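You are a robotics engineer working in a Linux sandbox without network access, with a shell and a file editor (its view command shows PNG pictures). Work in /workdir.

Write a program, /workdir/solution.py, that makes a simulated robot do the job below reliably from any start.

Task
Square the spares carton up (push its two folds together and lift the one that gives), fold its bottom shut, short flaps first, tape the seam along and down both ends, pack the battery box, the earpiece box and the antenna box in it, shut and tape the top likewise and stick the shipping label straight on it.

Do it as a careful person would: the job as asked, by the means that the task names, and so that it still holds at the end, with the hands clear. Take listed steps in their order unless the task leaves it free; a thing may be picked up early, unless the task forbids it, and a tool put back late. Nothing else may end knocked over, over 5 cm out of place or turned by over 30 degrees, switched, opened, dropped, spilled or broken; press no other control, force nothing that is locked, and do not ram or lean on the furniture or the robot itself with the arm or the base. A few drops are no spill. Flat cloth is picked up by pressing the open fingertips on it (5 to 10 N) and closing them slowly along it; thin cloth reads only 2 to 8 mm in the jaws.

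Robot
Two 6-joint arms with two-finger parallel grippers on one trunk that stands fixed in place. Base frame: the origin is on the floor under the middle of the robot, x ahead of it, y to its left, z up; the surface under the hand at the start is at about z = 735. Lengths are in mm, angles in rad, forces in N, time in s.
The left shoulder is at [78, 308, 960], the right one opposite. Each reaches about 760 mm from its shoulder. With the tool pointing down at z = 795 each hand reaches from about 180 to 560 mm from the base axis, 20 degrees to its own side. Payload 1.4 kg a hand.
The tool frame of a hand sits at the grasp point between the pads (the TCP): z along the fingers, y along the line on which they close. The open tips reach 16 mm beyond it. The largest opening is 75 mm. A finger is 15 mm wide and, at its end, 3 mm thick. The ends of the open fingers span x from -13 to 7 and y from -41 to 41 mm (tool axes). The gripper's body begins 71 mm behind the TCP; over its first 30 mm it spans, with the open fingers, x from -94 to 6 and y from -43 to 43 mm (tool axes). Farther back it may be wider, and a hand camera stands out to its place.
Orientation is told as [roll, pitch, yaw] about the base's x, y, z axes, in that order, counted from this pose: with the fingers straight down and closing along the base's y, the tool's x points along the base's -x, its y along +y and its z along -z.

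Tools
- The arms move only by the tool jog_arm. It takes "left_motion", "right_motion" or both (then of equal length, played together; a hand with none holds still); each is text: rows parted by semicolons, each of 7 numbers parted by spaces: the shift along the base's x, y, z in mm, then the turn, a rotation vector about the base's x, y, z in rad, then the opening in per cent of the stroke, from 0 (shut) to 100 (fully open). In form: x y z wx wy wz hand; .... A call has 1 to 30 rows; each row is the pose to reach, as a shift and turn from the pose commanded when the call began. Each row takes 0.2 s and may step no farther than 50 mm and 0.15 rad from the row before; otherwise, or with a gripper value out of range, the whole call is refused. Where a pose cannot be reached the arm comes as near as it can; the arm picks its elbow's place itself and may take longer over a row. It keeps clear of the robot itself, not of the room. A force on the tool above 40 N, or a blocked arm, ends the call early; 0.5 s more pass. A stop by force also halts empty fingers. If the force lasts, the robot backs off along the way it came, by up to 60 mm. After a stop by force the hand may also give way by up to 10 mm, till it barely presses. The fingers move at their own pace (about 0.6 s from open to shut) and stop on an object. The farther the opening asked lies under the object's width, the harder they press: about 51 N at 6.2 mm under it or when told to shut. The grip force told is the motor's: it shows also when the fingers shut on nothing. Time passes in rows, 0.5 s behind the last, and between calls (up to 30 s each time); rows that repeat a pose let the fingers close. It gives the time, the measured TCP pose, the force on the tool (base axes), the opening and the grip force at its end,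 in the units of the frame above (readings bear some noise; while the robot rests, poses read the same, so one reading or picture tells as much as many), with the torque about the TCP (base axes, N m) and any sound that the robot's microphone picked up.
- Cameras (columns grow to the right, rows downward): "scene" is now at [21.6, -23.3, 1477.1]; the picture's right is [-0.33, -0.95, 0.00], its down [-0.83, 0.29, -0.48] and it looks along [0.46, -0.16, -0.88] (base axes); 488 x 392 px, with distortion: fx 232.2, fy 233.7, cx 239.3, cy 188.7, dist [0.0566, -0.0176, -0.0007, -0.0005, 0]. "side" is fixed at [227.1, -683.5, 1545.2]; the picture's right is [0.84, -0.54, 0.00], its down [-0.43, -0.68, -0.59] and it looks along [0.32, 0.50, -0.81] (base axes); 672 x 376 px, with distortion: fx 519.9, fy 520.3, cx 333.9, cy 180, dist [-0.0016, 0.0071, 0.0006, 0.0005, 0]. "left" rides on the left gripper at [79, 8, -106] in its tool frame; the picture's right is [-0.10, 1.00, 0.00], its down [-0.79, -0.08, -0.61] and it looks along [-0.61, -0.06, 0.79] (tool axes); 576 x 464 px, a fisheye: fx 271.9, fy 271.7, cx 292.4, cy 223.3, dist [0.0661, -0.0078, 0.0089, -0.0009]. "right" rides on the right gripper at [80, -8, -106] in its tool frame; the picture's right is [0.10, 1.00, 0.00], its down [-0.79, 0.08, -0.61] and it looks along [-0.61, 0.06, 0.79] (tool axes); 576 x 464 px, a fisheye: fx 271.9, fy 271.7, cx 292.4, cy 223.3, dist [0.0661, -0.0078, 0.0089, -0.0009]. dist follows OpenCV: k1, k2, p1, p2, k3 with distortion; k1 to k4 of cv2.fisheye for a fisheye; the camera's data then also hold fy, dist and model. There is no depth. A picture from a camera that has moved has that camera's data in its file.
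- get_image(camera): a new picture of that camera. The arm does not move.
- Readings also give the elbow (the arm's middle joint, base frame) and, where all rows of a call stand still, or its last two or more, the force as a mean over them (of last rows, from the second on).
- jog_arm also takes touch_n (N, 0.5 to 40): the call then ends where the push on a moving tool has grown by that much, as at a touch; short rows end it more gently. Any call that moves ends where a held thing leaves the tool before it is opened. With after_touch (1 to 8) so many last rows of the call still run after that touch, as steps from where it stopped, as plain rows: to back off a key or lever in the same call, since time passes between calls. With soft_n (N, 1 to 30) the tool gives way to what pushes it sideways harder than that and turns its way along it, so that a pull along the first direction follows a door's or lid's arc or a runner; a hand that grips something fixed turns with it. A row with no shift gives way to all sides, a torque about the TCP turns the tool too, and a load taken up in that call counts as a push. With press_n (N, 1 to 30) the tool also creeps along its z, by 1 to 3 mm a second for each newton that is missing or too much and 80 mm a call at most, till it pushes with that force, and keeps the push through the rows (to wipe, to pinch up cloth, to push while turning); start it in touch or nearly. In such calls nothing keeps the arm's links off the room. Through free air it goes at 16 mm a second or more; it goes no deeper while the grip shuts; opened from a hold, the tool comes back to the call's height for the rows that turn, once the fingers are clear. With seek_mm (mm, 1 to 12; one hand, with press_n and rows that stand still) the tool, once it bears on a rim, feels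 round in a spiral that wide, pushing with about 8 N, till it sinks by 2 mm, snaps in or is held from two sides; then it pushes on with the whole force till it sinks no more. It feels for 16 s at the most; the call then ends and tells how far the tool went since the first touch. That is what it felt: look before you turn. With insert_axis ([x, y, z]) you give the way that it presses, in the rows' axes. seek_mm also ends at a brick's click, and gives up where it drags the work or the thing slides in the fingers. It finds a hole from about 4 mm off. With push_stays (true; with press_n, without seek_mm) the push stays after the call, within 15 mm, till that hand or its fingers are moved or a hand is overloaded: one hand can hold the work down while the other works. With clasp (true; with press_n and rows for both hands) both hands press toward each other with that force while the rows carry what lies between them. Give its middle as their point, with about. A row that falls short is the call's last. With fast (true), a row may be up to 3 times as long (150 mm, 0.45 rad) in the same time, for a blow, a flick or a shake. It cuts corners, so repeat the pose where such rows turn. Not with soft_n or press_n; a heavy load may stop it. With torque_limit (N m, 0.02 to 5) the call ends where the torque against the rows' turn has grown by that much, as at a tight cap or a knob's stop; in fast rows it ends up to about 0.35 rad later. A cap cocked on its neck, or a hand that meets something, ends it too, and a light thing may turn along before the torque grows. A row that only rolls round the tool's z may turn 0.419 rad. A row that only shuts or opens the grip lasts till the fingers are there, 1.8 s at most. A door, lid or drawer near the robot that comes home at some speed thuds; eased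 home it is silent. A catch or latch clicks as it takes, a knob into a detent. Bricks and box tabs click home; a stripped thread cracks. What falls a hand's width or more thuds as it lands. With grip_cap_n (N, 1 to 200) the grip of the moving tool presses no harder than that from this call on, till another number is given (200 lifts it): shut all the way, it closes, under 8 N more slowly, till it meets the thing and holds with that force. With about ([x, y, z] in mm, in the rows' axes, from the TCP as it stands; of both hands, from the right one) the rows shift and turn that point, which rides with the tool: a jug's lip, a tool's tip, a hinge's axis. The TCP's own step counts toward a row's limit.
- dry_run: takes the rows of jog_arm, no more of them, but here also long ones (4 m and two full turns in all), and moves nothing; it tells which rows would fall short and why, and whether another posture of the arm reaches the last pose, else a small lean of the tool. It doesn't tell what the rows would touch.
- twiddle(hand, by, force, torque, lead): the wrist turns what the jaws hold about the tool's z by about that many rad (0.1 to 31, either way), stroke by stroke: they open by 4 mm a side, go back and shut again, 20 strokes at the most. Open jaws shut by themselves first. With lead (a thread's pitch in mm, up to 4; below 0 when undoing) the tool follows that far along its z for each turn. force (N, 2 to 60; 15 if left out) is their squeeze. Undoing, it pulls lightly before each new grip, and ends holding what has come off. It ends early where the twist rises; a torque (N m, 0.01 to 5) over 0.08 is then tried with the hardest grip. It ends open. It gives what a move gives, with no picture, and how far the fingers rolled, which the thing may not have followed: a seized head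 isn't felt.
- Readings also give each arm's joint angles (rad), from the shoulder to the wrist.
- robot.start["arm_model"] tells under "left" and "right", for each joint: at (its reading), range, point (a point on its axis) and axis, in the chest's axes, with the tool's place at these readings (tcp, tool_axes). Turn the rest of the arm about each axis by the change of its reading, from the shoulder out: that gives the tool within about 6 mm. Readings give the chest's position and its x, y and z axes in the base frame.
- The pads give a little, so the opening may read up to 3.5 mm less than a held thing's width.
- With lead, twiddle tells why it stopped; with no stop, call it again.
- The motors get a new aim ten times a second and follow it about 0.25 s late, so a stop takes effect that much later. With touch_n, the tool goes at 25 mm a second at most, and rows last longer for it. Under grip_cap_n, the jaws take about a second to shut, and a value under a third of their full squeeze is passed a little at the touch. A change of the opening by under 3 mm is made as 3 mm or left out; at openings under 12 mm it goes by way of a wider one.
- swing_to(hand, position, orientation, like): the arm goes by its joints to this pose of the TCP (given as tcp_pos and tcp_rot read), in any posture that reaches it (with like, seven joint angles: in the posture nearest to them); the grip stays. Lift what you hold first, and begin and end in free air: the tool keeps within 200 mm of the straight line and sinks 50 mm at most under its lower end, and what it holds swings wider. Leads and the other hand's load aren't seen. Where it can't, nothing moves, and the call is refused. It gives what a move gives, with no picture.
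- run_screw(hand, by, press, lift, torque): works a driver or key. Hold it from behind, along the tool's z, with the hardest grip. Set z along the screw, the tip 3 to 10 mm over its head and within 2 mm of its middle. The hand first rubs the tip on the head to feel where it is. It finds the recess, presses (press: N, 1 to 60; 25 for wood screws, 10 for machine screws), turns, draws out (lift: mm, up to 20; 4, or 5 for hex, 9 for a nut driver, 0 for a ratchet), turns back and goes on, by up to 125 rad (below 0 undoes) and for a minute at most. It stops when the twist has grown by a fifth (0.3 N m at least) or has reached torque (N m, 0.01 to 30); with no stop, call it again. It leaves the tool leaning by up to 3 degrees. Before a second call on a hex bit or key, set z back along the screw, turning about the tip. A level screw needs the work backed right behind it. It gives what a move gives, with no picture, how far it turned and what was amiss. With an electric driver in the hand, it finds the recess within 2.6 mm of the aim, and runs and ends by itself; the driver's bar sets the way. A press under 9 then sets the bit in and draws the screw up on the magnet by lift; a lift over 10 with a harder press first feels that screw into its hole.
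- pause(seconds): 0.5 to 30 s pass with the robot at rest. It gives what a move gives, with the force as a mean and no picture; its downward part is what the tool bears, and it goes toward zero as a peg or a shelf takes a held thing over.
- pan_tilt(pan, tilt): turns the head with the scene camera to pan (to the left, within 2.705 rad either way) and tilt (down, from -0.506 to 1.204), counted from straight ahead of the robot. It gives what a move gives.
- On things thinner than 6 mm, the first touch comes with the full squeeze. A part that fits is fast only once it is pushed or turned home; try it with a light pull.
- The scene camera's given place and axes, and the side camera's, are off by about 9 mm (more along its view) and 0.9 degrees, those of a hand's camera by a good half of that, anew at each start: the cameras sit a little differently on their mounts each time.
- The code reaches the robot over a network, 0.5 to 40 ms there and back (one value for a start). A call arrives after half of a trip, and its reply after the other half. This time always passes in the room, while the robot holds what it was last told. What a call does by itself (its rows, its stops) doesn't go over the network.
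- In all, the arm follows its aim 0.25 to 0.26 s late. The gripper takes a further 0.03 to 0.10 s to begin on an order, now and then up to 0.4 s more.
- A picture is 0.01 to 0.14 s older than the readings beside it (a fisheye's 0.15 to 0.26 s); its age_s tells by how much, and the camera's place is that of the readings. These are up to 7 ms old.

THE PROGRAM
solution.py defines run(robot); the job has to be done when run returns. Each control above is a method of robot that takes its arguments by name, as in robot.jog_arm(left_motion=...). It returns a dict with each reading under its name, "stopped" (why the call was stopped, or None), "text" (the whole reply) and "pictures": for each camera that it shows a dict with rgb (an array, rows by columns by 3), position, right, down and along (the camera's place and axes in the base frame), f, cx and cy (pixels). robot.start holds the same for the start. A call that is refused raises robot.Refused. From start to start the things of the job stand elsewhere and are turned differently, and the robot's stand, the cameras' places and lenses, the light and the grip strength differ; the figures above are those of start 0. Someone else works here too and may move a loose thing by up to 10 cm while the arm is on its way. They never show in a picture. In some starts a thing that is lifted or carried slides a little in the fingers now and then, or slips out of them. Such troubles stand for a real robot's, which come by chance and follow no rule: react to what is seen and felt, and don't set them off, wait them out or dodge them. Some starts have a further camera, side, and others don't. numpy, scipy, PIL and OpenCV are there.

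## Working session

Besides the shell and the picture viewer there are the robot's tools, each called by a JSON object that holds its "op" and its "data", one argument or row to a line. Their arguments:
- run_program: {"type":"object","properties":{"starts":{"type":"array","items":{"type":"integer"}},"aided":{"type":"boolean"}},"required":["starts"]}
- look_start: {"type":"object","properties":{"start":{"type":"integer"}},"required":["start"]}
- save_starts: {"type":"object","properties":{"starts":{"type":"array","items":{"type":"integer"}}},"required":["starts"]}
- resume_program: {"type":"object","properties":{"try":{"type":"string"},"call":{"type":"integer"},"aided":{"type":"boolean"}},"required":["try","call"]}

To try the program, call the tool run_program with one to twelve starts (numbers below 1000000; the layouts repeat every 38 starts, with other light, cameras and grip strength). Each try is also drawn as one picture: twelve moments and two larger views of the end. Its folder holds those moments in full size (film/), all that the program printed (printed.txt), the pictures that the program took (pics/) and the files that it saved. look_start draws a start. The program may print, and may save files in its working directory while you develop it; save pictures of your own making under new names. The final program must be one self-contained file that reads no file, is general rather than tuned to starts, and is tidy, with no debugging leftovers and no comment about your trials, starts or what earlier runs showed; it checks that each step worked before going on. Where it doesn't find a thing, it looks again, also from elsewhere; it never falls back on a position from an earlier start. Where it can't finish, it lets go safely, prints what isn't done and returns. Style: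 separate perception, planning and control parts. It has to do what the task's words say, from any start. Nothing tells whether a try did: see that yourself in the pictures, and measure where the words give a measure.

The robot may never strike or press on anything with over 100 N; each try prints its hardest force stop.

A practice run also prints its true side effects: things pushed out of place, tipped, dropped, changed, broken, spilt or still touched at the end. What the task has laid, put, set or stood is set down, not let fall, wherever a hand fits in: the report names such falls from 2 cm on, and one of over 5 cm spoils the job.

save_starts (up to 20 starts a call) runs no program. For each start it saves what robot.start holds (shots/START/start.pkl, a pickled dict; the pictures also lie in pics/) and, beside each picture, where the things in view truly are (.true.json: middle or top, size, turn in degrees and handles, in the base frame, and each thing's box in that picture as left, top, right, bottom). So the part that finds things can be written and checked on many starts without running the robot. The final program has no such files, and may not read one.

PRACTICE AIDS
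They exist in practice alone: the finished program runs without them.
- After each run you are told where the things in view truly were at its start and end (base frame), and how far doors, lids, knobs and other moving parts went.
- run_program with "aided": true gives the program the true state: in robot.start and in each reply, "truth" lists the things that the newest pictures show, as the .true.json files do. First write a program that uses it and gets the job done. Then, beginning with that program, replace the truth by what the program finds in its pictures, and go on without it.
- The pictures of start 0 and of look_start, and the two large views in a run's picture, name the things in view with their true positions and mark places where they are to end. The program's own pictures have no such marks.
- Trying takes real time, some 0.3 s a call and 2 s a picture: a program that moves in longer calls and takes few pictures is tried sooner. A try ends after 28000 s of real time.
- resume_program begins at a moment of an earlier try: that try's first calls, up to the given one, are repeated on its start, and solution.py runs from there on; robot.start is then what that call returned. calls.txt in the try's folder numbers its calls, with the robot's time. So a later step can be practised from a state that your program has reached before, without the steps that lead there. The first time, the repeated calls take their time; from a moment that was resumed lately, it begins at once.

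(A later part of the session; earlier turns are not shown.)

```bash
cd /workdir; sed -n 1,420p src/planning.py
```

```text
from things import *

# ======================================================================================================================
# Planning: ways for the arms
# ======================================================================================================================

SHUT_HAND = tool_balls(0)
ENOUGH = 0.45                                           # a way with this score needs no bettering
TOWARD_MIDDLE = {'left': 1, 'right': -1}                # along the carton's a


@dataclass(frozen=True)
class Aim:
    """Where a hand is to be, its opening and the force that it is to exert there. What is left out stays."""
    p: np.ndarray = None
    R: np.ndarray = None
    grip: float = None
    push: np.ndarray = None

    def after(self, last):
        return replace(last, **{name: value for name, value in vars(self).items() if value is not None})


def tip_aim(tip, R, grip=None, push=None):
    return Aim(tip - TIP * R[:, 2], R, grip, push)


@dataclass(frozen=True)
class Way:
    """Poses for a hand, one after another, and how well they suit its arm: 1 is roomy, below 0 impossible."""
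    hand: str
    score: float
    p: np.ndarray
    R: np.ndarray

    def aim(self, index, grip=None, push=None):
        return Aim(self.p[index], self.R[index], grip, push)

    def tip(self, index):
        return self.p[index] + TIP * self.R[index][:, 2]

    def balls(self, tool, extra=0.0):
        middles, radii = arm_balls(self.hand, solve(self.hand, self.p, self.R)[0], tool)
        return Balls(middles, radii + extra)


def clearance(hand, joints, tool, obstacles):
    """The least distance from an arm to the obstacles and to the robot itself."""
    middles, radii = arm_balls(hand, joints, tool)
    gaps = [(obstacle.gap(middles) - radii).min(-1) for obstacle in [*obstacles, MAST]]
    gaps.append((PLATFORM.gap(middles[..., 4:, :]) - radii[4:] - 5).min(-1))
    gaps.append((norm(middles[..., :3, None, :] - middles[..., None, 11:, :]) - 40 - radii[11:]).min((-1, -2)))
    gaps.append((norm(middles[..., 9:, :] - ARM_FOOT[hand]) - 60 - radii[9:]).min(-1))
    return np.min(gaps, 0)


def ease(hand, p, R, tool, obstacles):
    """The scores of n ways of m poses each (p: n, m, 3; R: n, m, 3, 3)."""
    joints, margin = solve(hand, p, R)
    score = np.minimum(margin.min(-1) / 0.4, 1.5)
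    score[np.abs(np.diff(joints, axis=1)).max((1, 2), initial=0) > 1.6] = -1
    good = score > 0
    if good.any():
        room = np.minimum(clearance(hand, joints[good], tool, obstacles).min(-1) / 30, 1.5)
        score[good] = np.minimum(score[good], room) + 0.1 * np.maximum(score[good], room) * (room > 0)
    return score


def room_ease(p, R, tool, obstacles):
    """The scores of the same ways by the room that these balls of the tool have, with no regard to the arm."""
    middles = p[..., None, :] + tool[:, :3] @ np.swapaxes(R, -1, -2)
    return np.min([(obstacle.gap(middles) - tool[:, 3]).min((1, 2)) for obstacle in obstacles], 0) / 30


def best_way(hand, p, R, tool, obstacles, limit=np.inf, liking=0.0):
    """The best of n ways. limit caps their scores, and liking is added to them for the choice."""
    R = np.broadcast_to(R, p.shape + (3,))
    scores = np.minimum(ease(hand, p, R, tool, obstacles), limit)
    best = np.argmax(scores + liking * (scores > 0.1))
    return Way(hand, scores[best], p[best], R[best])


def tip_way(hand, tips, R, tool, obstacles, **options):
    return best_way(hand, tips - TIP * R[..., 2], R, tool, obstacles, **options)


def gliding_way(hand, p, R, obstacles, limit=np.inf):
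    """Takes one of n poses at each of m stations (p: m, n, 3), so that the arm has room and the hand turns little."""
    stations, R = np.arange(len(p)), np.broadcast_to(R, p.shape + (3,))
    scores = ease(hand, p.reshape(-1, 1, 3), R.reshape(-1, 1, 3, 3), SHUT_HAND, obstacles).reshape(p.shape[:2])
    scores = np.minimum(scores, limit)
    kept = stations[:, None], np.argsort(-scores)[:, :250]
    scores, p, R = scores[kept], p[kept], R[kept]
    rolls, costs = solve(hand, p, R)[0][..., 5], np.exp(np.minimum(-scores / 0.2, 12))
    total, came_from = costs[0], []
    for i in stations[1:]:
        turning = 3 - R[i - 1].reshape(-1, 9) @ R[i].reshape(-1, 9).T
        options = total[:, None] + 2 * turning + 9 * (np.abs(rolls[i - 1][:, None] - rolls[i]) > 1.5)
        came_from.append(options.argmin(0))
        total = options.min(0) + costs[i]
    picks = [total.argmin()]
    for before in reversed(came_from):
        picks.insert(0, before[picks[0]])
    return Way(hand, scores[stations, picks].min(), p[stations, picks], R[stations, picks])


def route(hand, start, goal, tool, obstacles, margin=25.0):
    """Joint angles along a short way that keeps clear, or None. Near its ends it may be as close as they are."""
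    random, ends = np.random.default_rng(0), np.array([start, goal])
    end_gaps, end_places = clearance(hand, ends, tool, obstacles) - 3, tool_pose(hand, ends)[0]
    low, high = LOWEST + vec(0.1, 0.1, 0.6, 0.1, 0.2, 0.1), HIGHEST - vec(0.1, 0.1, 0.1, 0.1, 0.2, 0.1)

    def rate(ways, steps):
        share = np.linspace(0, 1, steps)[:, None]
        joints = (ways[:, :-1, None] * (1 - share) + ways[:, 1:, None] * share).reshape(len(ways), -1, 6)
        places = tool_pose(hand, joints)[0]
        wanted = np.minimum(margin, (end_gaps + 0.25 * norm(places[..., None, :] - end_places)).min(-1))
        lack = np.maximum(wanted - clearance(hand, joints, tool, obstacles), 0).max(-1)
        return lack, (norm(np.diff(places, axis=1)) + 150 * norm(np.diff(joints, axis=1))).sum(-1) + 300 * lack

    way = np.linspace(start, goal, 5)
    lack = rate(way[None], 12)[0][0]
    if lack == 0:
        return ends
    for spread in (0.5, 0.5, 0.35, 0.25, 0.15, 0.1, 0.06, 0.6, 0.6, 0.4, 0.4, 0.25, 0.15, 0.1, 0.05):
        noise = 0.6 * random.normal(size=(99, 1, 6)) + 0.5 * random.normal(size=(99, 3, 6))
        ways = np.repeat(way[None], 100, 0)
        ways[1:, 1:-1] = np.clip(way[1:-1] + spread * noise * vec(0.6, 0.7, 0.7, 1, 1, 1), low, high)
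        lacks, costs = rate(ways, 8)
        way, lack = ways[costs.argmin()], lacks[costs.argmin()]
        if lack < 2 and spread < 0.07:
            break
    return way if lack < 0.5 * margin else None


def viewing_aims(hand, flat, obstacles, count=10):
    """Poses over the work, as unlike as can be, from which a hand's camera sees the flat carton."""
    random, side = np.random.default_rng(0), TOWARD_MIDDLE[hand]
    R = attitude(*random.uniform((0, -80 - 30 * side, -180), (70, 80 - 30 * side, 180), (6000, 3)).T)
    p = random.uniform((330, -350 + 130 * side, 840), (560, 50 + 130 * side, 1040), (6000, 3)) - TIP * R[..., 2]
    rays = unit(outline(flat.blocks()[0].faces()[5:], 4) - (p + R @ HAND_CAMERA)[:, None]) @ R
    shown = ((rays @ vec(-0.5, 0, 0.87) > 0.66) & (rays @ vec(0.6, 0, 0.8) > 0)).mean(1)
    good = (ease(hand, p[:, None], R[:, None], tool_balls(100), obstacles) > 0.8) * shown
    kept = np.argsort(-good)[:min(150, np.count_nonzero(good))]
    joints, picks = solve(hand, p[kept], R[kept])[0] * vec(2, 2, 2, 1, 1, 0.7), [0]
    while len(picks) < count:
        picks.append(norm(joints[:, None] - joints[picks]).min(1).argmax())
    return [Aim(p[kept[i]], R[kept[i]], 100) for i in sorted(picks, key=lambda i: joints[i, 5])]


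def looking_way(hand, point, outward, obstacles, distance=260):
    """A pose from which a hand's camera looks over the fingertips, as squarely as can be, at a point of a surface."""
    random = np.random.default_rng(0)
    R = attitude(*random.uniform((0, -180, -180), (75, 180, 180), (6000, 3)).T)
    rays = (R @ unit(random.uniform((-0.35, -0.4, 1), (0, 0.4, 1), (6000, 3)))[..., None])[..., 0]
    p = point - distance * rays - R @ HAND_CAMERA
    return best_way(hand, p[:, None], R[:, None], tool_balls(100), obstacles, -rays @ outward - 0.3)


# ----------------------------------------------------------------------------------------------------------------------
# Moving things on the table


def lowered(obstacles, depth):
    """The obstacles, with the table and the flat carton sunk a little so that fingertips may come down to them."""
    return [o.sunk(depth) if isinstance(o, Block) and o.middle[2] < TABLE + 10 else o for o in obstacles]


def pressing_way(hand, points, obstacles, hover=35):
    """A shut hand comes down on the first point, passes the others and rises. The fingertips' edges would not grip."""
    tips = np.vstack([points[0] + hover * EZ, points, points[-1] + hover * EZ])
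    R = attitude(*grid(range(0, 41, 10), range(0, 360, 20), range(0, 360, 30)))
    R = R[np.abs(R[:, 2, 0]) < 0.36]
    return gliding_way(hand, tips[:, None] - TIP * R[..., 2], R, lowered(obstacles, 12))


def dragging_ways(thing, goal, points, obstacles, hover=35):
    """Both hands bear on points of a thing (in its own axes) and take it to the goal."""
    ways = {}
    for hand in HANDS:
        passed = np.array([thing.toward(goal, share).world(points[hand]) for share in np.linspace(0, 1, 5)])
        ways[hand] = pressing_way(hand, passed, obstacles, hover)
        obstacles = obstacles + [replace(ways[hand], p=ways[hand].p[1:-1:2], R=ways[hand].R[1:-1:2]).balls(SHUT_HAND, 20)]
    return ways


def flat_dragging_ways(flat, goal, obstacles):
    middle, leftward = vec(Tube.WALL / 2, 0, 11), EY @ flat.toward(goal, 0.5).R
    spread = leftward * min(150, 105 / max(abs(leftward[1]), 0.1))
    return dragging_ways(flat, goal, {'left': middle + spread, 'right': middle - spread}, obstacles)


def shut_dragging_ways(carton, goal, obstacles):
    points = {'left': vec(-85, 45, 4), 'right': vec(70, -45, 4)}
    return dragging_ways(carton, goal, points, obstacles, 30 + 30 * cos(carton.front))


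def moving_poses(thing, goal, points, R, hover, lift=0):
    """For n holds on a thing (in its own axes): over it, on it, lifted, half way, at the goal, down, and over it."""
    stations = [(thing.toward(goal, share), up) for share, up in
                ((0, hover), (0, 0), (0, lift), (0.5, lift), (1, lift), (1, 0), (1, hover))]
    return (np.stack([there.world(points) + up * EZ for there, up in stations], 1),
            np.stack([there.R @ R for there, _ in stations], 1))


def sliding_way(box, goal, obstacles):
    """The left hand takes a box by its sides and slides it to the goal, or as far toward it as one hold allows."""
    along, tilt, lean, turn, roll = grid((-0.25, 0, 0.25), range(-50, 51, 10), (-10, 0, 10), (-14, 0, 14), (0, 180))
    held, obstacles = rz(turn) @ rx(lean) @ attitude(tilt, 0, roll), lowered(obstacles, 14)
    points = np.outer(along, box.size[0] * EX) + 13 * EZ - TIP * held[..., 2]
    liking = -np.abs([along / 5, tilt / 1000, lean / 60, turn / 120]).sum(0)
    for share in (1, 0.7, 0.4):
        p, R = moving_poses(box, box.toward(goal, share), points, held, 50)
        limit = room_ease(p[:, 1:2], R[:, 1:2], tool_balls(box.opening), obstacles) + 0.25
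        way = best_way('left', p, R, tool_balls(box.opening - 45), obstacles, np.minimum(limit, 0.6), liking)
        if way.score > 0.1:
            break
    return way


def towing_way(carton, goal, obstacles):
    """The left hand pinches the upright back flap and takes the carton along by it."""
    along, across, up, tilt = grid(range(-100, -39, 15), [HALF_WIDE - 2], [66], (45, 55, 65))
    return best_way('left', *moving_poses(carton, goal, np.c_[along, across, up], attitude(tilt, 0), 45),
                    tool_balls(60), obstacles, liking=-np.abs(along + 70) / 60 - np.abs(tilt - 55) / 30)


# ----------------------------------------------------------------------------------------------------------------------
# Squaring the carton up and standing it on its top flaps

RAISING = (  # the wall's angle, the push between the hands, how far the tip lags under the fold, the hand's lean
    (2, 28, 3, 0), (4, 28, 3, 0), (7, 28, 3, 0), (11, 28, 3, 0), (22, 14, 8, 0), (32, 8, 10, 0), (45, 5, 14, 0.1),
    (60, 3, 18, 0.2), (75, 2, 20, 0.3), (90, 2, 20, 0.3))
TIPPING = (  # the tilt of the carton, that of the pinched flap, the share of the way, the height, the lifting force
    (0, -20, 0, 0, 0), (10, -12, 0.1, 0, 0.5), (25, -8, 0.35, 2, 0.5), (40, -6, 0.6, 5, 0.7), (55, -5, 0.85, 8, 1),
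    (65, -4, 1, 8, 1), (65, -3, 1, 0, 0), (73, -2, 1, 0, 0), (81, -1, 1, 0, -0.3), (89, -1, 1, 0, -0.5))


def backing_aim(tube, out, up, lean=0.7, push=None):
    """The left fingertips at the fold that stays on the table; they slant so as to meet the lower layer."""
    return tip_aim(tube.at(-Tube.HALF_FLOOR - out, 0, up), rz(10) @ frame(lean * tube.a - EZ, -tube.b), 0, push)


def raising_aim(tube, angle, out, lag, lean=0.0, push=None):
    """The right fingertips at the fold that rises; they stand so as to meet the upper layer."""
    tip = tube.at(Tube.HALF_FLOOR + Tube.WALL * cos(angle) + out, 0, 2 + Tube.WALL * sin(angle) - lag)
    fingers = (0.08 - 1.25 * lean) * tube.a + (0.05 + angle / 360) * tube.b - EZ
    return tip_aim(tip, frame(fingers, -tube.b), 0, push)


def overfolding_aim(tube, angle, force=0.0, down=0.0):
    """The right fingertips on the outside of the raised wall."""
    along, outward = cos(angle) * tube.a + sin(angle) * EZ, sin(angle) * tube.a - cos(angle) * EZ
    tip = tube.at(Tube.HALF_FLOOR) + 150 * along + 4 * outward
    return tip_aim(tip, frame(0.3 * tube.b - 0.35 * tube.a - EZ, -tube.b), 0, -force * outward - down * EZ)


def way_through(hand, aims, tool, obstacles):
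    return best_way(hand, np.array([[a.p for a in aims]]), np.array([[a.R for a in aims]]), tool, obstacles)


def squaring_ways(tube, obstacles):
    left = [backing_aim(tube, 25, 60), backing_aim(tube, 25, 2), backing_aim(tube, 3, 3, 1.5)]
    right = [raising_aim(tube, 0, 25, -60), raising_aim(tube, 0, 25, 0), raising_aim(tube, 45, 8, 14, 0.1),
             raising_aim(tube, 90, 10, 20, 0.3), overfolding_aim(tube, 133)]
    return [way_through(hand, aims, SHUT_HAND, lowered(obstacles, 20)) for hand, aims in zip(HANDS, (left, right))]


def squaring_line(tube, obstacles):
    """The tube, shifted so that its middle line lies where the hands have room to push, and the score of that."""
    def score(line):
        return min(ENOUGH, *(way.score for way in squaring_ways(line, obstacles)))

    line = max((tube.shifted(across * tube.b) for across in (0, -10, 10, -20)), key=score)
    return line, score(line)


def tube_nudging_way(tube, obstacles):
    """The fingertips push the near end of the right side, which turns the carton's bottom toward the left hand."""
    return pressing_way('right', tube.world(grid((150, 118, 85), [-100], [40]).T),
                        obstacles + tube.shifted(-62 * tube.a).blocks())


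def tipping_frames(tube, goal):
    """For each row of TIPPING, the tube's lower far edge, about which it tips, and its axes."""
    start, end = tube.at(0, 133), vec(goal.x, goal.y, TABLE) - 89 * goal.b
    return [(start + (end - start) * share + up * EZ, tube.toward(goal, share).R @ rx(-tilt))
            for tilt, _, share, up, _ in TIPPING]


def tipping_way(tube, goal, obstacles):
    """The left hand pinches the upper bottom flap: before it, on it, through TIPPING, and clear above it."""
    along, turn, roll = grid(range(-90, 41, 20), range(-80, 61, 10), (0, 180))
    held = rz(turn) @ frame(EY, -EX) @ rz(roll)
    hinge = np.c_[along, np.full_like(along, -181), np.full_like(along, 176)]
    frames = tipping_frames(tube, goal)
    p = [edge + (hinge + rx(row[1]) @ vec(0, -66, 0)) @ axes.T for (edge, axes), row in zip(frames, TIPPING)]
    R = [axes @ rx(row[1]) @ held for (_, axes), row in zip(frames, TIPPING)]
    on = frames[0][0] + (hinge - 66 * EY) @ tube.R.T
    clear = np.minimum(42 / cos(turn), (along + 140) / np.maximum(-sin(turn), 0.1))[:, None] + 10
    p = np.stack([on - clear * (tube.R @ held)[..., 2] + 8 * EZ, on, *p, p[-1] - clear * R[-1][..., 2] + 10 * EZ], 1)
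    R = np.stack([R[0], R[0], *R, R[-1]], 1)
    limit = room_ease(p[:, 1:2], R[:, 1:2], HAND_BALLS, replace(tube, angle=90).blocks()) + 0.3
    return best_way('left', p, R, tool_balls(10), obstacles, np.minimum(limit, 0.7), -np.abs(along + 20) / 300)


# ----------------------------------------------------------------------------------------------------------------------
# Folding flaps

SHORT_FOLD = vec(0, 0, 12, 25, 38, 52, 67, 76, 84, 95, 110, 128, 143, 156)
ON_TIPS = 7                                             # from this station on, the fingertips bear on the flap
LONG_FOLD = vec(0, 0, 10, 20, 32, 45, 57, 70, 82, 92)


def folding_way(hand, carton, side, angles, turned, choices, obstacles, liking=0.0):
    """Shut fingers lie across a flap's edge from inside and bear it down; then they turn and go on with their tips.

    choices: rows of the place along the crease, the first and last tilt, and the first and last heading from outward.
    """
    middle, axes, _ = carton.crease(side)
    outward, crease = axes[:, 0], axes[:, 1]
    place, tilt0, tilt1, off0, off1 = choices[:, :, None]
    R = attitude(tilt0 + (tilt1 - tilt0) * turned, heading(outward) + off0 + (off1 - off0) * turned)
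    along, outside = (ry(-angles) @ EZ) @ axes.T, (ry(-angles) @ EX) @ axes.T
    slant = R[..., 2] @ crease
    over = np.clip((R[..., 2] * outside).sum(-1) / np.sqrt(1 - slant ** 2), 0, 1)[..., None]
    place = place + 23 * slant[:, :1] / np.sqrt(1 - slant[:, :1] ** 2)
    tips = middle + 2 * EZ + place[..., None] * crease + (FLAP - 23 * np.sqrt(1 - over ** 2)) * along + (23 * over + 6) * outside
    tips[:, 0] += 25 * EZ
    return tip_way(hand, tips, R, SHUT_HAND, obstacles, liking=liking)


def short_folding_way(carton, side, obstacles):
    place, tilt0, tilt1, off, kept = grid((-20, 0, 20), (66, 70), (20, 30), range(-20, 21, 10), (0, 0.5, 1))
    deep = replace(carton, **{other: 130 for other in SHORT_FLAPS if getattr(carton, other) > 45})
    return folding_way('right', carton, side, SHORT_FOLD, np.interp(SHORT_FOLD, (67, 76, 110), (0, 0.66, 1)),
                       np.array([place, tilt0, tilt1, off, off * kept]), obstacles + deep.blocks(without=[side]),
                       tilt0 / 10 + tilt1 / 100 - np.abs(off) / 150)


def long_folding_way(carton, side, obstacles):
    choices = grid((-85, -65, -45, -25), (66, 70, 74, 78), (30, 40, 50), (30, 40, 50, 60), (0, 0.5, 1))
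    steep = np.tan(np.radians(choices[1])) * sin(choices[3]) > np.tan(np.radians(58))
    place, tilt0, tilt1, off, kept = choices[:, steep]
    sign = -SIDES[side][1]
    parts = [carton.body().sunk(14)] + ([carton.flap('front')] if side == 'back' else [])
    return folding_way('left', carton, side, LONG_FOLD, ramp(LONG_FOLD, 50, 90),
                       np.array([sign * place, tilt0, tilt1, sign * (90 - off), sign * (90 - off * kept)]), obstacles + parts)


# ----------------------------------------------------------------------------------------------------------------------
# Taping

ROLLER_RADIUS = 13.0
TAPING = (  # the roller's place along the seam and above the rim, and the gun's lean
    (175, -48, 12), (137, -48, 14), (137, 0, 18), (116, 22, 20), (50, 17, 35), (-30, 17, 38),
    (-85, 17, 42), (-150, 20, 42), (-150, -8, 43), (-150, -48, 44), (-137, -48, 31), (-180, 50, 35))
TAPING_GRASP = attitude(18, 0, 180)                     # tool axes in the gun's axes


def gun_balls(grasp, grip=Gun.GRIP):
    return np.c_[(Gun.BALLS[:, :3] - grip) @ grasp, Gun.BALLS[:, 3]]


def gun_way(gun, obstacles):
    """Over the gun's handle and on it, in the grasp for taping."""
    grip = gun.world(Gun.GRIP)
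    return best_way('right', np.array([[grip + 70 * EZ, grip]]), gun.R @ TAPING_GRASP, tool_balls(60),
                    lowered(obstacles, 20))


def gun_moving_way(gun, goal, obstacles):
    """The right hand takes the gun by its handle and carries it low over the table."""
    tilts, back = grid((20, 28, 36, 44), (0, 25, 50, 80))
    p, R = moving_poses(gun, goal, Gun.GRIP - np.outer(back, EX), attitude(tilts, 0), 55, 25)
    return best_way('right', p, R, tool_balls(60), lowered(obstacles, 20), 0.5, -tilts / 200 - back / 150)


def gun_nudging_way(gun, obstacles):
    """The fingertips push the end of the handle to the left, which turns the gun."""
    pivot = gun.world(Gun.BALANCE)
    beside = gun.world(Gun.HANDLE + vec(-40, -35, -4)) - pivot
    return pressing_way('right', pivot + rz(vec(0, -12, -24)) @ beside, obstacles + gun.blocks()[1:])


def roller_aim(carton, grasp, along, up, lean, across=0.0, push=None):
    """The gun stands on its roller, square to the seam, and leans by its handle toward the left end."""
    axes = carton.R @ np.column_stack([(sin(lean), 0, -cos(lean)), (cos(lean), 0, sin(lean)), -EY])
    return Aim(carton.at(along, across, up) + axes @ (Gun.GRIP - Gun.ROLLER), axes @ grasp, 0, push)


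def taping_way(carton, obstacles, stations=TAPING):
    aims = [roller_aim(carton, TAPING_GRASP, *station) for station in stations]
    return way_through('right', aims, tool_balls(30, gun_balls(TAPING_GRASP)), obstacles)


def holding_way(carton, tips, R, grip, stations, obstacles, liking):
    """The left hand comes down on the carton's top, out of the way of the right arm at these stations."""
    tips = carton.world(tips)[:, None] + vec(70, 35, 0)[:, None] * EZ
    p, R = tips - TIP * R[:, None, :, 2], np.repeat(R[:, None], 3, 1)
    middles, radii = arm_balls('left', solve('left', p[:, -1], R[:, -1])[0], tool_balls(grip))
    radii = radii + np.r_[[25] * 9, [18] * 3, [8] * (len(radii) - 12)]
    other = taping_way(carton, [], stations).balls(tool_balls(30, gun_balls(TAPING_GRASP)))
    limit = np.minimum((other.gap(middles) - radii).min(-1) / 30, room_ease(p, R, HAND_BALLS, [carton.body()])) + 0.5
    return best_way('left', p, R, tool_balls(grip), obstacles, limit, liking)


def seam_holding_way(carton, obstacles):
    """Open fingers hold one long flap each, while the tape is started."""
    along, tilt = grid((-78, -70), (55, 60, 65))
    return holding_way(carton, np.c_[along, 0 * along, 0 * along + 10], carton.R @ attitude(tilt, 0), 100, TAPING[:5],
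                       obstacles, -np.abs(tilt - 60) / 20)


def side_holding_way(carton, obstacles):
    """Shut fingers bear on the back of the top, so that the carton stands the roller's push on its left end."""
    along, tilt, toward = grid((-45, -30, -10, 10, 40), (60, 70, 78), range(-120, -30, 10))
    return holding_way(carton, np.c_[along, 0 * along + 66, 0 * along + 10], attitude(tilt, toward), 0, TAPING[6:],
                       obstacles, -np.abs(along + 30) / 200)
```

```bash
cd /workdir; sed -n 420,740p src/planning.py
```

```text
def taping_ways(carton, obstacles):
    return (way(carton, obstacles) for way in (taping_way, seam_holding_way, side_holding_way))


# ----------------------------------------------------------------------------------------------------------------------
# Turning the carton over

TALL_HALF = vec(HALF_LONG, HALF_WIDE, 92.5)             # with one end's flaps folded and the other's straight
CLASP = vec(0, -66, 72.5)                               # from its middle to the line that the fingertips clasp
ROLLING = (  # the roll, the share of the way, the shift along b, the height over the table, the downward push
    (0, 0, 0, 0, 0), (12, 0, 0, 0, 0), (25, 0, 0, 0, 0), (40, 0.2, 0, 3, 0), (56, 0.6, 0, 14, 0), (56, 1, -40, 10, 0),
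    (57, 1, -35, 0, 0), (66, 1, -5, 0, 0), (78, 1, 5, 0, 0.5), (90, 1, 0, 0, 1.5), (90, 1, 0, 0, 4), (100, 1, 27, 0, 4),
    (110, 1, 54, 0, 4), (120, 1, 80, 0, 3), (135, 1, 112, 0, 1), (150, 1, 132, 0, 0), (165, 1, 142, 0, 0),
    (180, 1, 144, 0, 0.5))
ON_SIDE = 9                                             # at this row the carton lies on its side
HAND_CORNERS = np.c_[np.r_[grid((-94, -44, 6), (-43, 43), (-71, -101)).T, vec((99, 0, -106), (79, -25, -100), (79, 25, -100))],
                     np.zeros(15)]


def rolling_blocks(carton, goal):
    """The carton at each row of ROLLING."""
    start, end = carton.at(0, CLASP[1]) * vec(1, 1, 0), goal.at(0, -78) * vec(1, 1, 0)
    blocks = []
    for roll, share, shift, up, _ in ROLLING:
        axes = carton.toward(goal, share).R @ rx(-roll)
        height = TABLE + up + np.abs(axes[2]) @ TALL_HALF
        clasped = start + (end - start) * share + shift * goal.b
        blocks.append(Block((clasped - axes @ CLASP) * vec(1, 1, 0) + height * EZ, axes, TALL_HALF))
    return blocks


def clasping_way(hand, blocks, obstacles):
    """Shut fingers press on an end wall with their flank, which grips, while the carton rolls between them."""
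    inward = TOWARD_MIDDLE[hand] * EX
    pitch, reach, roll = grid(range(-90, 91, 6), (0.48, 0.53, 0.58, 0.63), (-20, -10, 0, 10, 20, 160, 170, 180, 190, 200))
    held = rx(pitch) @ attitude(np.degrees(np.arcsin(reach)), heading(inward), roll + 90)
    held = held[(np.abs(inward @ held)[:, 1] > 0.77) | (held[:, 2, 2] < -0.75)]
    R = np.stack([frame(EZ, block.R[:, 0]) @ held for block in blocks])
    p = np.array([block.middle + block.R @ (CLASP - 126 * inward) for block in blocks])[:, None] - 13 * R[..., 2]
    limit = [2 * room_ease(p[i, :, None], R[i, :, None], HAND_CORNERS, [block]) for i, block in enumerate(blocks)]
    return gliding_way(hand, p, R, lowered(obstacles, 12), np.array(limit))


# ----------------------------------------------------------------------------------------------------------------------
# Packing

GRASP_TILT, ENTRY_TILT, GRIP_HEIGHT = 33.0, 48.0, 11.0
FROM_END, NEAREST = 15.0, 52.0      # the fingertips from a box's end; along the carton, with room for the hand's camera
LANES = {'battery box': -34.0, 'earpiece box': 34.0, 'antenna box': 0.0}        # across the carton


def box_grasps(box, spots, askew=0):
    """For each spot of the box, two ways round: the poses over it and on it, as (2 n, 2, 3) and (2 n, 2, 3, 3)."""
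    spots = (spots[:, None] + vec((0, 0, 0), (0, 0, 180))).reshape(-1, 3)
    tips = at_spots(spots, grid([box.size[0] / 2 - FROM_END], [0], GRIP_HEIGHT + vec(70, 0)).T)
    R = np.repeat(attitude(GRASP_TILT, spots[:, 2] + askew)[:, None], 2, 1)
    return tips - TIP * R[..., 2], R


def grasping_way(box, obstacles):
    """The hold for packing. If the fingers have to come askew, the box turns as they shut."""
    ways = (best_way('left', *box_grasps(box, box.spot[None], askew), tool_balls(box.opening), lowered(obstacles, 14))
            for askew in (0, -8, 8, -16, 16))
    return max(ways, key=lambda way: min(way.score, 0.15))


def packing_aim(carton, along, across, z, grip=None, push=None):
    """The left fingertips in or over the open carton; the hand is steep inside it and tilts to reach high over it."""
    R = carton.R @ attitude(np.interp(z, (800, 965), (GRASP_TILT, ENTRY_TILT)), 0)
    return tip_aim(carton.at(along, across, z - carton.rim), R, grip, push)


def packing_way(carton, obstacles):
    stations = ((55, 0, 965), (55, 0, 880), (55, 0, 800), (55, -34, 755), (55, 34, 755))
    return way_through('left', [packing_aim(carton, *s) for s in stations], tool_balls(60), lowered(obstacles, 14))


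# ----------------------------------------------------------------------------------------------------------------------
# Labelling

LABEL_LANE, LABEL_GRIP = 43.0, -40.0                    # across the carton's top; the fingertips along the label
PEELING = (  # the fingertips along the label and above it, and the change of the hand's tilt
    (-85, 5, 0), (-60, -4, 0), (LABEL_GRIP, -4, 0), (-55, -1, -1), (-80, 4, -4), (-110, 11, -7), (-140, 26, -10),
    (-140, 96, -10))
LAYING = (  # the fingertips along the carton and above its rim, and the hand's tilt
    (-30, 110, 72), (-30, 65, 72), (-33, 50, 72), (-37, 35, 70), (-40, 22, 66), (LABEL_GRIP, 12, 62),
    (LABEL_GRIP, 16, 62), (-62, 21, 62), (-120, 36, 62))


def labelling_ways(feeder, carton, obstacles):
    """The ways through PEELING and LAYING for one hold on the label, with the jaws closing up and down."""
    ways = []
    for tilt, askew, roll in product((70, 75, 80), (0, -12, 12, -24, 24, -36, 36), (90, -90)):
        along, up, change = np.transpose(PEELING)
        tips = feeder.world(np.c_[along, 0 * along, FEEDER_TOP - TABLE + up])[None]
        R = feeder.R @ attitude(tilt + change, askew, roll)
        peeling = tip_way('left', tips, R, tool_balls(30), obstacles + [carton.body()])
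        along, up, tilts = np.transpose(LAYING)
        tips = carton.world(np.c_[along, 0 * along + LABEL_LANE, up])[None]
        laying = tip_way('left', tips, carton.R @ attitude(tilts, askew, roll), SHUT_HAND, obstacles + feeder.blocks())
        liking = min(peeling.score, laying.score, 0.5) - abs(askew) / 200 - (tilt - 70) / 100 + 0.01 * (roll > 0)
        ways.append((liking, peeling, laying))
    return max(ways, key=lambda way: way[0])[1:]


# ======================================================================================================================
# Planning: where on the table each step is done
# ======================================================================================================================


def choose(candidates, scores):
    """The first candidate whose scores are all good enough, or else the one whose worst score is best."""
    best, best_score = None, -np.inf
    for candidate in candidates:
        score = ENOUGH
        for part in scores(candidate):
            score = min(score, part)
            if score <= best_score:
                break
        else:
            best, best_score = candidate, score
            if score >= ENOUGH:
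                break
    return best


def around(thing, xs, ys, yaws, weight=5.0):
    """The thing with these shifts and turns, the least changed first."""
    changes = sorted(product(xs, ys, yaws), key=lambda change: norm(vec(*change) * vec(1, 1, weight)))
    return [replace(thing, x=thing.x + x, y=thing.y + y, yaw=thing.yaw + yaw) for x, y, yaw in changes]


def room(things, blocks):
    """The least gap between these things and the blocks."""
    points = np.concatenate([outline(thing.faces()) for thing in things])
    return min((block.gap(points).min() for block in blocks), default=999.0)


def swept(*stops):
    return [a.toward(b, share) for a, b in zip(stops, stops[1:]) for share in (0.25, 0.5, 0.75, 1)]


class Layout:
    """The spots for the steps, chosen for the arms' reach and for the things that must stay where they are."""

    def __init__(self, table, fixed, gun, flat):
        self.table, self.fixed, self.home, self.start = table, fixed, gun, flat
        self.back = choose(around(gun, (0, -12, -24), (0, 8, 16), (0, -6, -12, -18), 2), self.back_scores)
        shifts = range(-60, 181, 20), range(-20, 221, 20)
        near = around(Gun(table.x + 170, table.y - 890, 42), *shifts, (-9, -5, 0, 8))
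        self.ready = choose(near, self.ready_scores)
        self.aside = choose([self.ready] + around(replace(near[0], yaw=15), *shifts, (-15, 0, 15)), self.aside_scores)
        self.early = fixed + self.aside.blocks()        # what stands about while the carton lies
        usual = Tube(450, min(-110, table.y - 440), -90)
        near = around(usual, range(-45, 121, 15), range(-100, 101, 20), (-10, -5, 0, 10))
        self.flat = choose([flat] * (abs(flat.yaw + 90) < 12) + near, self.flat_scores)
        self.stop = self.next_stop(flat)
        self.fixed = self.early + self.ready.blocks()
        aside = np.clip(table.y - 300, -75, 0)          # where the boxes have little room, the work moves right
        shifts, turns = (range(-40, 121, 20), range(-120, 61, 15)), (-10, -5, 0, 5)
        self.standing = choose(around(Carton(450, -120 + 0.7 * aside, -57), *shifts, turns), self.standing_scores)
        usual = Carton(430, -115, -60, RIM_UPRIGHT)
        self.packing = choose(around(usual, *shifts, (-12, -6, 0, 6, 12)), self.packing_scores)
        self.rolling, self.taping = Carton(460, -120 + 0.7 * aside, -56).shut(), {}
        for rim in (RIM_BOTTOM_UP, RIM_UPRIGHT):
            usual = Carton(490, -145 + 0.5 * aside, -41, rim)
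            near = around(usual, range(-80, 41, 20), range(-100, 61, 20), range(-20, 11, 5))
            self.taping[rim] = choose(near, self.taping_scores)
        self.rolling = choose(around(self.rolling, *shifts, turns), self.rolling_scores)

    @property
    def obstacles(self):
        return self.fixed + self.table.blocks()

    def back_scores(self, gun):
        yield gun_moving_way(gun, gun, self.obstacles).score + 0.15

    def gun_scores(self, gun):
        yield (self.table.inside(gun.at(*Gun.BALANCE)) - 70) / 60
        yield room([self.home.toward(gun, share) for share in (0.5, 1)], self.fixed) / 40
        yield gun_moving_way(gun, gun, self.obstacles).score + 0.1
        yield gun_moving_way(self.back, gun, self.obstacles).score + 0.35

    def ready_scores(self, gun):
        yield gun_way(gun, self.obstacles).score + 0.05
        yield from self.gun_scores(gun)

    def aside_scores(self, gun):
        yield room([gun], self.start.blocks()) / 40
        yield from self.gun_scores(gun)

    def flat_scores(self, tube):
        yield (self.table.inside(np.array([tube.at(-150), tube.at(320)])).min() - 50) / 60
        yield room([tube, replace(tube, angle=135)], self.early) / 40
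        yield squaring_line(tube, self.early + self.table.blocks())[1]
        standing = Carton(max(450, self.table.x + 90), min(-120, tube.y + 30), -57)
        yield tipping_way(tube.shifted((-15, 14)), standing, self.early + self.table.blocks()).score + 0.15

    def carton_scores(self, carton):
        yield (self.table.inside(carton.origin) - 55) / 70
        yield room([carton], self.fixed) / 50

    def short_flap_scores(self, carton):
        yield short_folding_way(replace(carton, right=85), 'left', self.obstacles).score + 0.15
        yield short_folding_way(carton, 'right', self.obstacles).score + 0.15

    def standing_scores(self, carton):
        yield from self.carton_scores(carton)
        yield from self.short_flap_scores(carton)
        yield tipping_way(self.flat, carton, self.obstacles).score + 0.2
        yield towing_way(carton, carton, self.obstacles).score

    def taping_scores(self, carton):
        yield from self.carton_scores(carton)
        yield room([carton], self.home.blocks()) / 50
        yield from (way.score + 0.1 for way in taping_ways(carton, self.obstacles))
        yield towing_way(carton, carton, self.obstacles).score + 0.1
        yield from (long_folding_way(carton, side, self.obstacles).score + 0.15 for side in LONG_FLAPS)

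    def packing_scores(self, carton):
        yield from self.carton_scores(carton)
        yield (self.table.inside(carton.at(HALF_LONG, -165)) + 10) / 60
        yield packing_way(carton, self.obstacles).score + 0.1
        yield from self.short_flap_scores(carton)
        blocks = rolling_blocks(Carton(0, 0, 0).put(carton), carton)[5::3]
        yield room(blocks, self.fixed) / 50
        yield from (clasping_way(hand, blocks, self.obstacles).score + 0.2 for hand in HANDS)

    def rolling_scores(self, carton):
        yield from self.carton_scores(carton)
        blocks = rolling_blocks(carton, self.packing)[:6]
        yield room(blocks, self.fixed) / 50
        yield from (clasping_way(hand, blocks[::2], self.obstacles).score + 0.2 for hand in HANDS)
        ways = shut_dragging_ways(self.taping[RIM_BOTTOM_UP], carton, self.obstacles)
        yield from (way.score + 0.2 for way in ways.values())

    def suits(self, flat):
        """Whether the flat carton lies near enough to its spot."""
        return flat.near(self.flat, 10, 4) or flat.near(self.flat, 20, 6) and min(self.flat_scores(flat)) > 0.25

    def next_stop(self, flat):
        """Where to drag the flat carton next: to its spot, or half way if it would turn far or brush something."""
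        def scores(stop):
            yield (self.table.inside(stop.at(Tube.WALL / 2)) - 60) / 60
            yield (room(swept(flat, stop, self.flat), self.early) + 10) / 40

        if abs(wrapped(flat.yaw - self.flat.yaw)) < 45 and room(swept(flat, self.flat), self.early) > 0:
            return self.flat
        return choose(around(flat.toward(self.flat, 0.5), range(-120, 41, 20), range(-60, 91, 30), [0]), scores)

    def keep_out(self, flat):
        """The room that the carton and the left fingers take up low over the table, all through the job."""
        spots = [self.standing, self.taping[RIM_BOTTOM_UP], self.rolling, self.packing, self.taping[RIM_UPRIGHT]]
        cartons = [carton.body() for carton in [self.standing] + swept(*spots)]
        tubes = [tube.blocks()[0] for tube in swept(self.start, self.stop, self.flat)]
        flat, extra = (flat, 0) if self.suits(flat) else (self.flat, 6)
        leaning = [flat.block((-50, 0, 20), (100, Tube.HALF_DEEP, 20))]
        fingers = [squaring_ways(squaring_line(flat, self.early)[0], [])[0].balls(SHUT_HAND, extra),
                   self.packing.block((-135, 45, -80), (20, 40, 20))]
        return cartons + tubes + leaning + fingers + rolling_blocks(self.rolling, self.packing)[::2]


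def box_gaps(box, spots, obstacles):
    """The least gap between the box and the obstacles, for each of its spots (x, y, yaw)."""
    rim = box.local(outline(box.faces()[4:], 5))
    return np.min([obstacle.gap(at_spots(spots, rim)).min(-1) for obstacle in obstacles], 0)


def pair_gaps(box, spots, other, other_spots):
    """The gap between two boxes, for each pair of their spots."""
    rim = at_spots(spots, box.local(outline(box.faces()[4:5], 4))) - at_spots(other_spots, ZERO[None])
    return beyond((rim @ rz(other_spots[..., 2]))[..., :2], other.size[:2] / 2).min(-1)


def parking_ways(box, keep_out, obstacles, layout):
    """The best ways for a box, with their costs: to a spot out of the way, on the table, within reach and not far."""
    moves = grid(range(-360, 301, 15), range(-120, 301, 15), range(-60, 91, 30)).T
    middles = box.origin + moves * vec(1, 1, 0)
    inside, free = layout.table.inside(middles), np.all([part.gap(middles + 10 * EZ) > 5 for part in keep_out], 0)
    moves, inside = (values[(inside > 28) & free | ~moves.any(-1)] for values in (moves, inside))
    ways, moved = box.spot + moves[:, None] * np.linspace(0.15, 1, 6)[:, None], moves.any(-1)
    gaps, later = box_gaps(box, ways[:, -1], keep_out), lowered(layout.obstacles, 14) + layout.packing.blocks()
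    grasp = ease('left', *box_grasps(box, ways[:, -1]), tool_balls(box.opening), later).reshape(-1, 2).max(-1)
    lacks = (np.maximum(14 + 12 * moved - gaps, 0) + 5 * np.maximum(10 - gaps, 0)
             + 100 * np.maximum(0.15 + 0.2 * moved - grasp, 0)
             + moved * (np.maximum(8 - box_gaps(box, ways, obstacles).min(-1), 0) + 0.3 * np.maximum(45 - inside, 0)))
    costs = norm(moves * vec(1, 1, 1.5)) + 100 * moved + 20 * lacks
    best = np.argsort(costs)[:150]
    return ways[best], costs[best]


def parking_moves(boxes, keep_out, obstacles, layout):
    """The boxes that have to be slid aside, each with its goal, in an order that keeps them off one another."""
    ways, costs = zip(*(parking_ways(box, keep_out, obstacles, layout) for box in boxes))
    moved = [(way[:, -1] != box.spot).any(-1) for box, way in zip(boxes, ways)]

    def spread(values, *axes):
        return np.expand_dims(values.T if axes[0] > axes[-1] else values, tuple(set(range(len(boxes))) - set(axes)))

    def hindrance(i, j):
        """For box i moving before box j."""
        first = pair_gaps(boxes[i], ways[i], boxes[j], boxes[j].spot).min(-1)
        second = pair_gaps(boxes[j], ways[j], boxes[i], ways[i][:, None, -1:])
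        wanted = 22 + 10 * (moved[i][:, None] | moved[j])
        lacks = 2 * (np.maximum(8 - first, 0)[:, None] + np.maximum(8 - second.min(-1), 0))
        return spread(20 * (lacks + np.maximum(wanted - second[..., -1], 0)), i, j)

    numbers = range(len(boxes))
    hindrances = {pair: hindrance(*pair) for pair in permutations(numbers, 2)}
    alone = sum(spread(costs[i], i) for i in numbers)
    totals = {order: alone + sum(map(hindrances.get, combinations(order, 2))) for order in permutations(numbers)}
    order = min(totals, key=lambda order: totals[order].min())
    picks = np.unravel_index(totals[order].argmin(), alone.shape)
    return [(boxes[i], Box(*ways[i][picks[i], -1], boxes[i].name)) for i in order if moved[i][picks[i]]]
```

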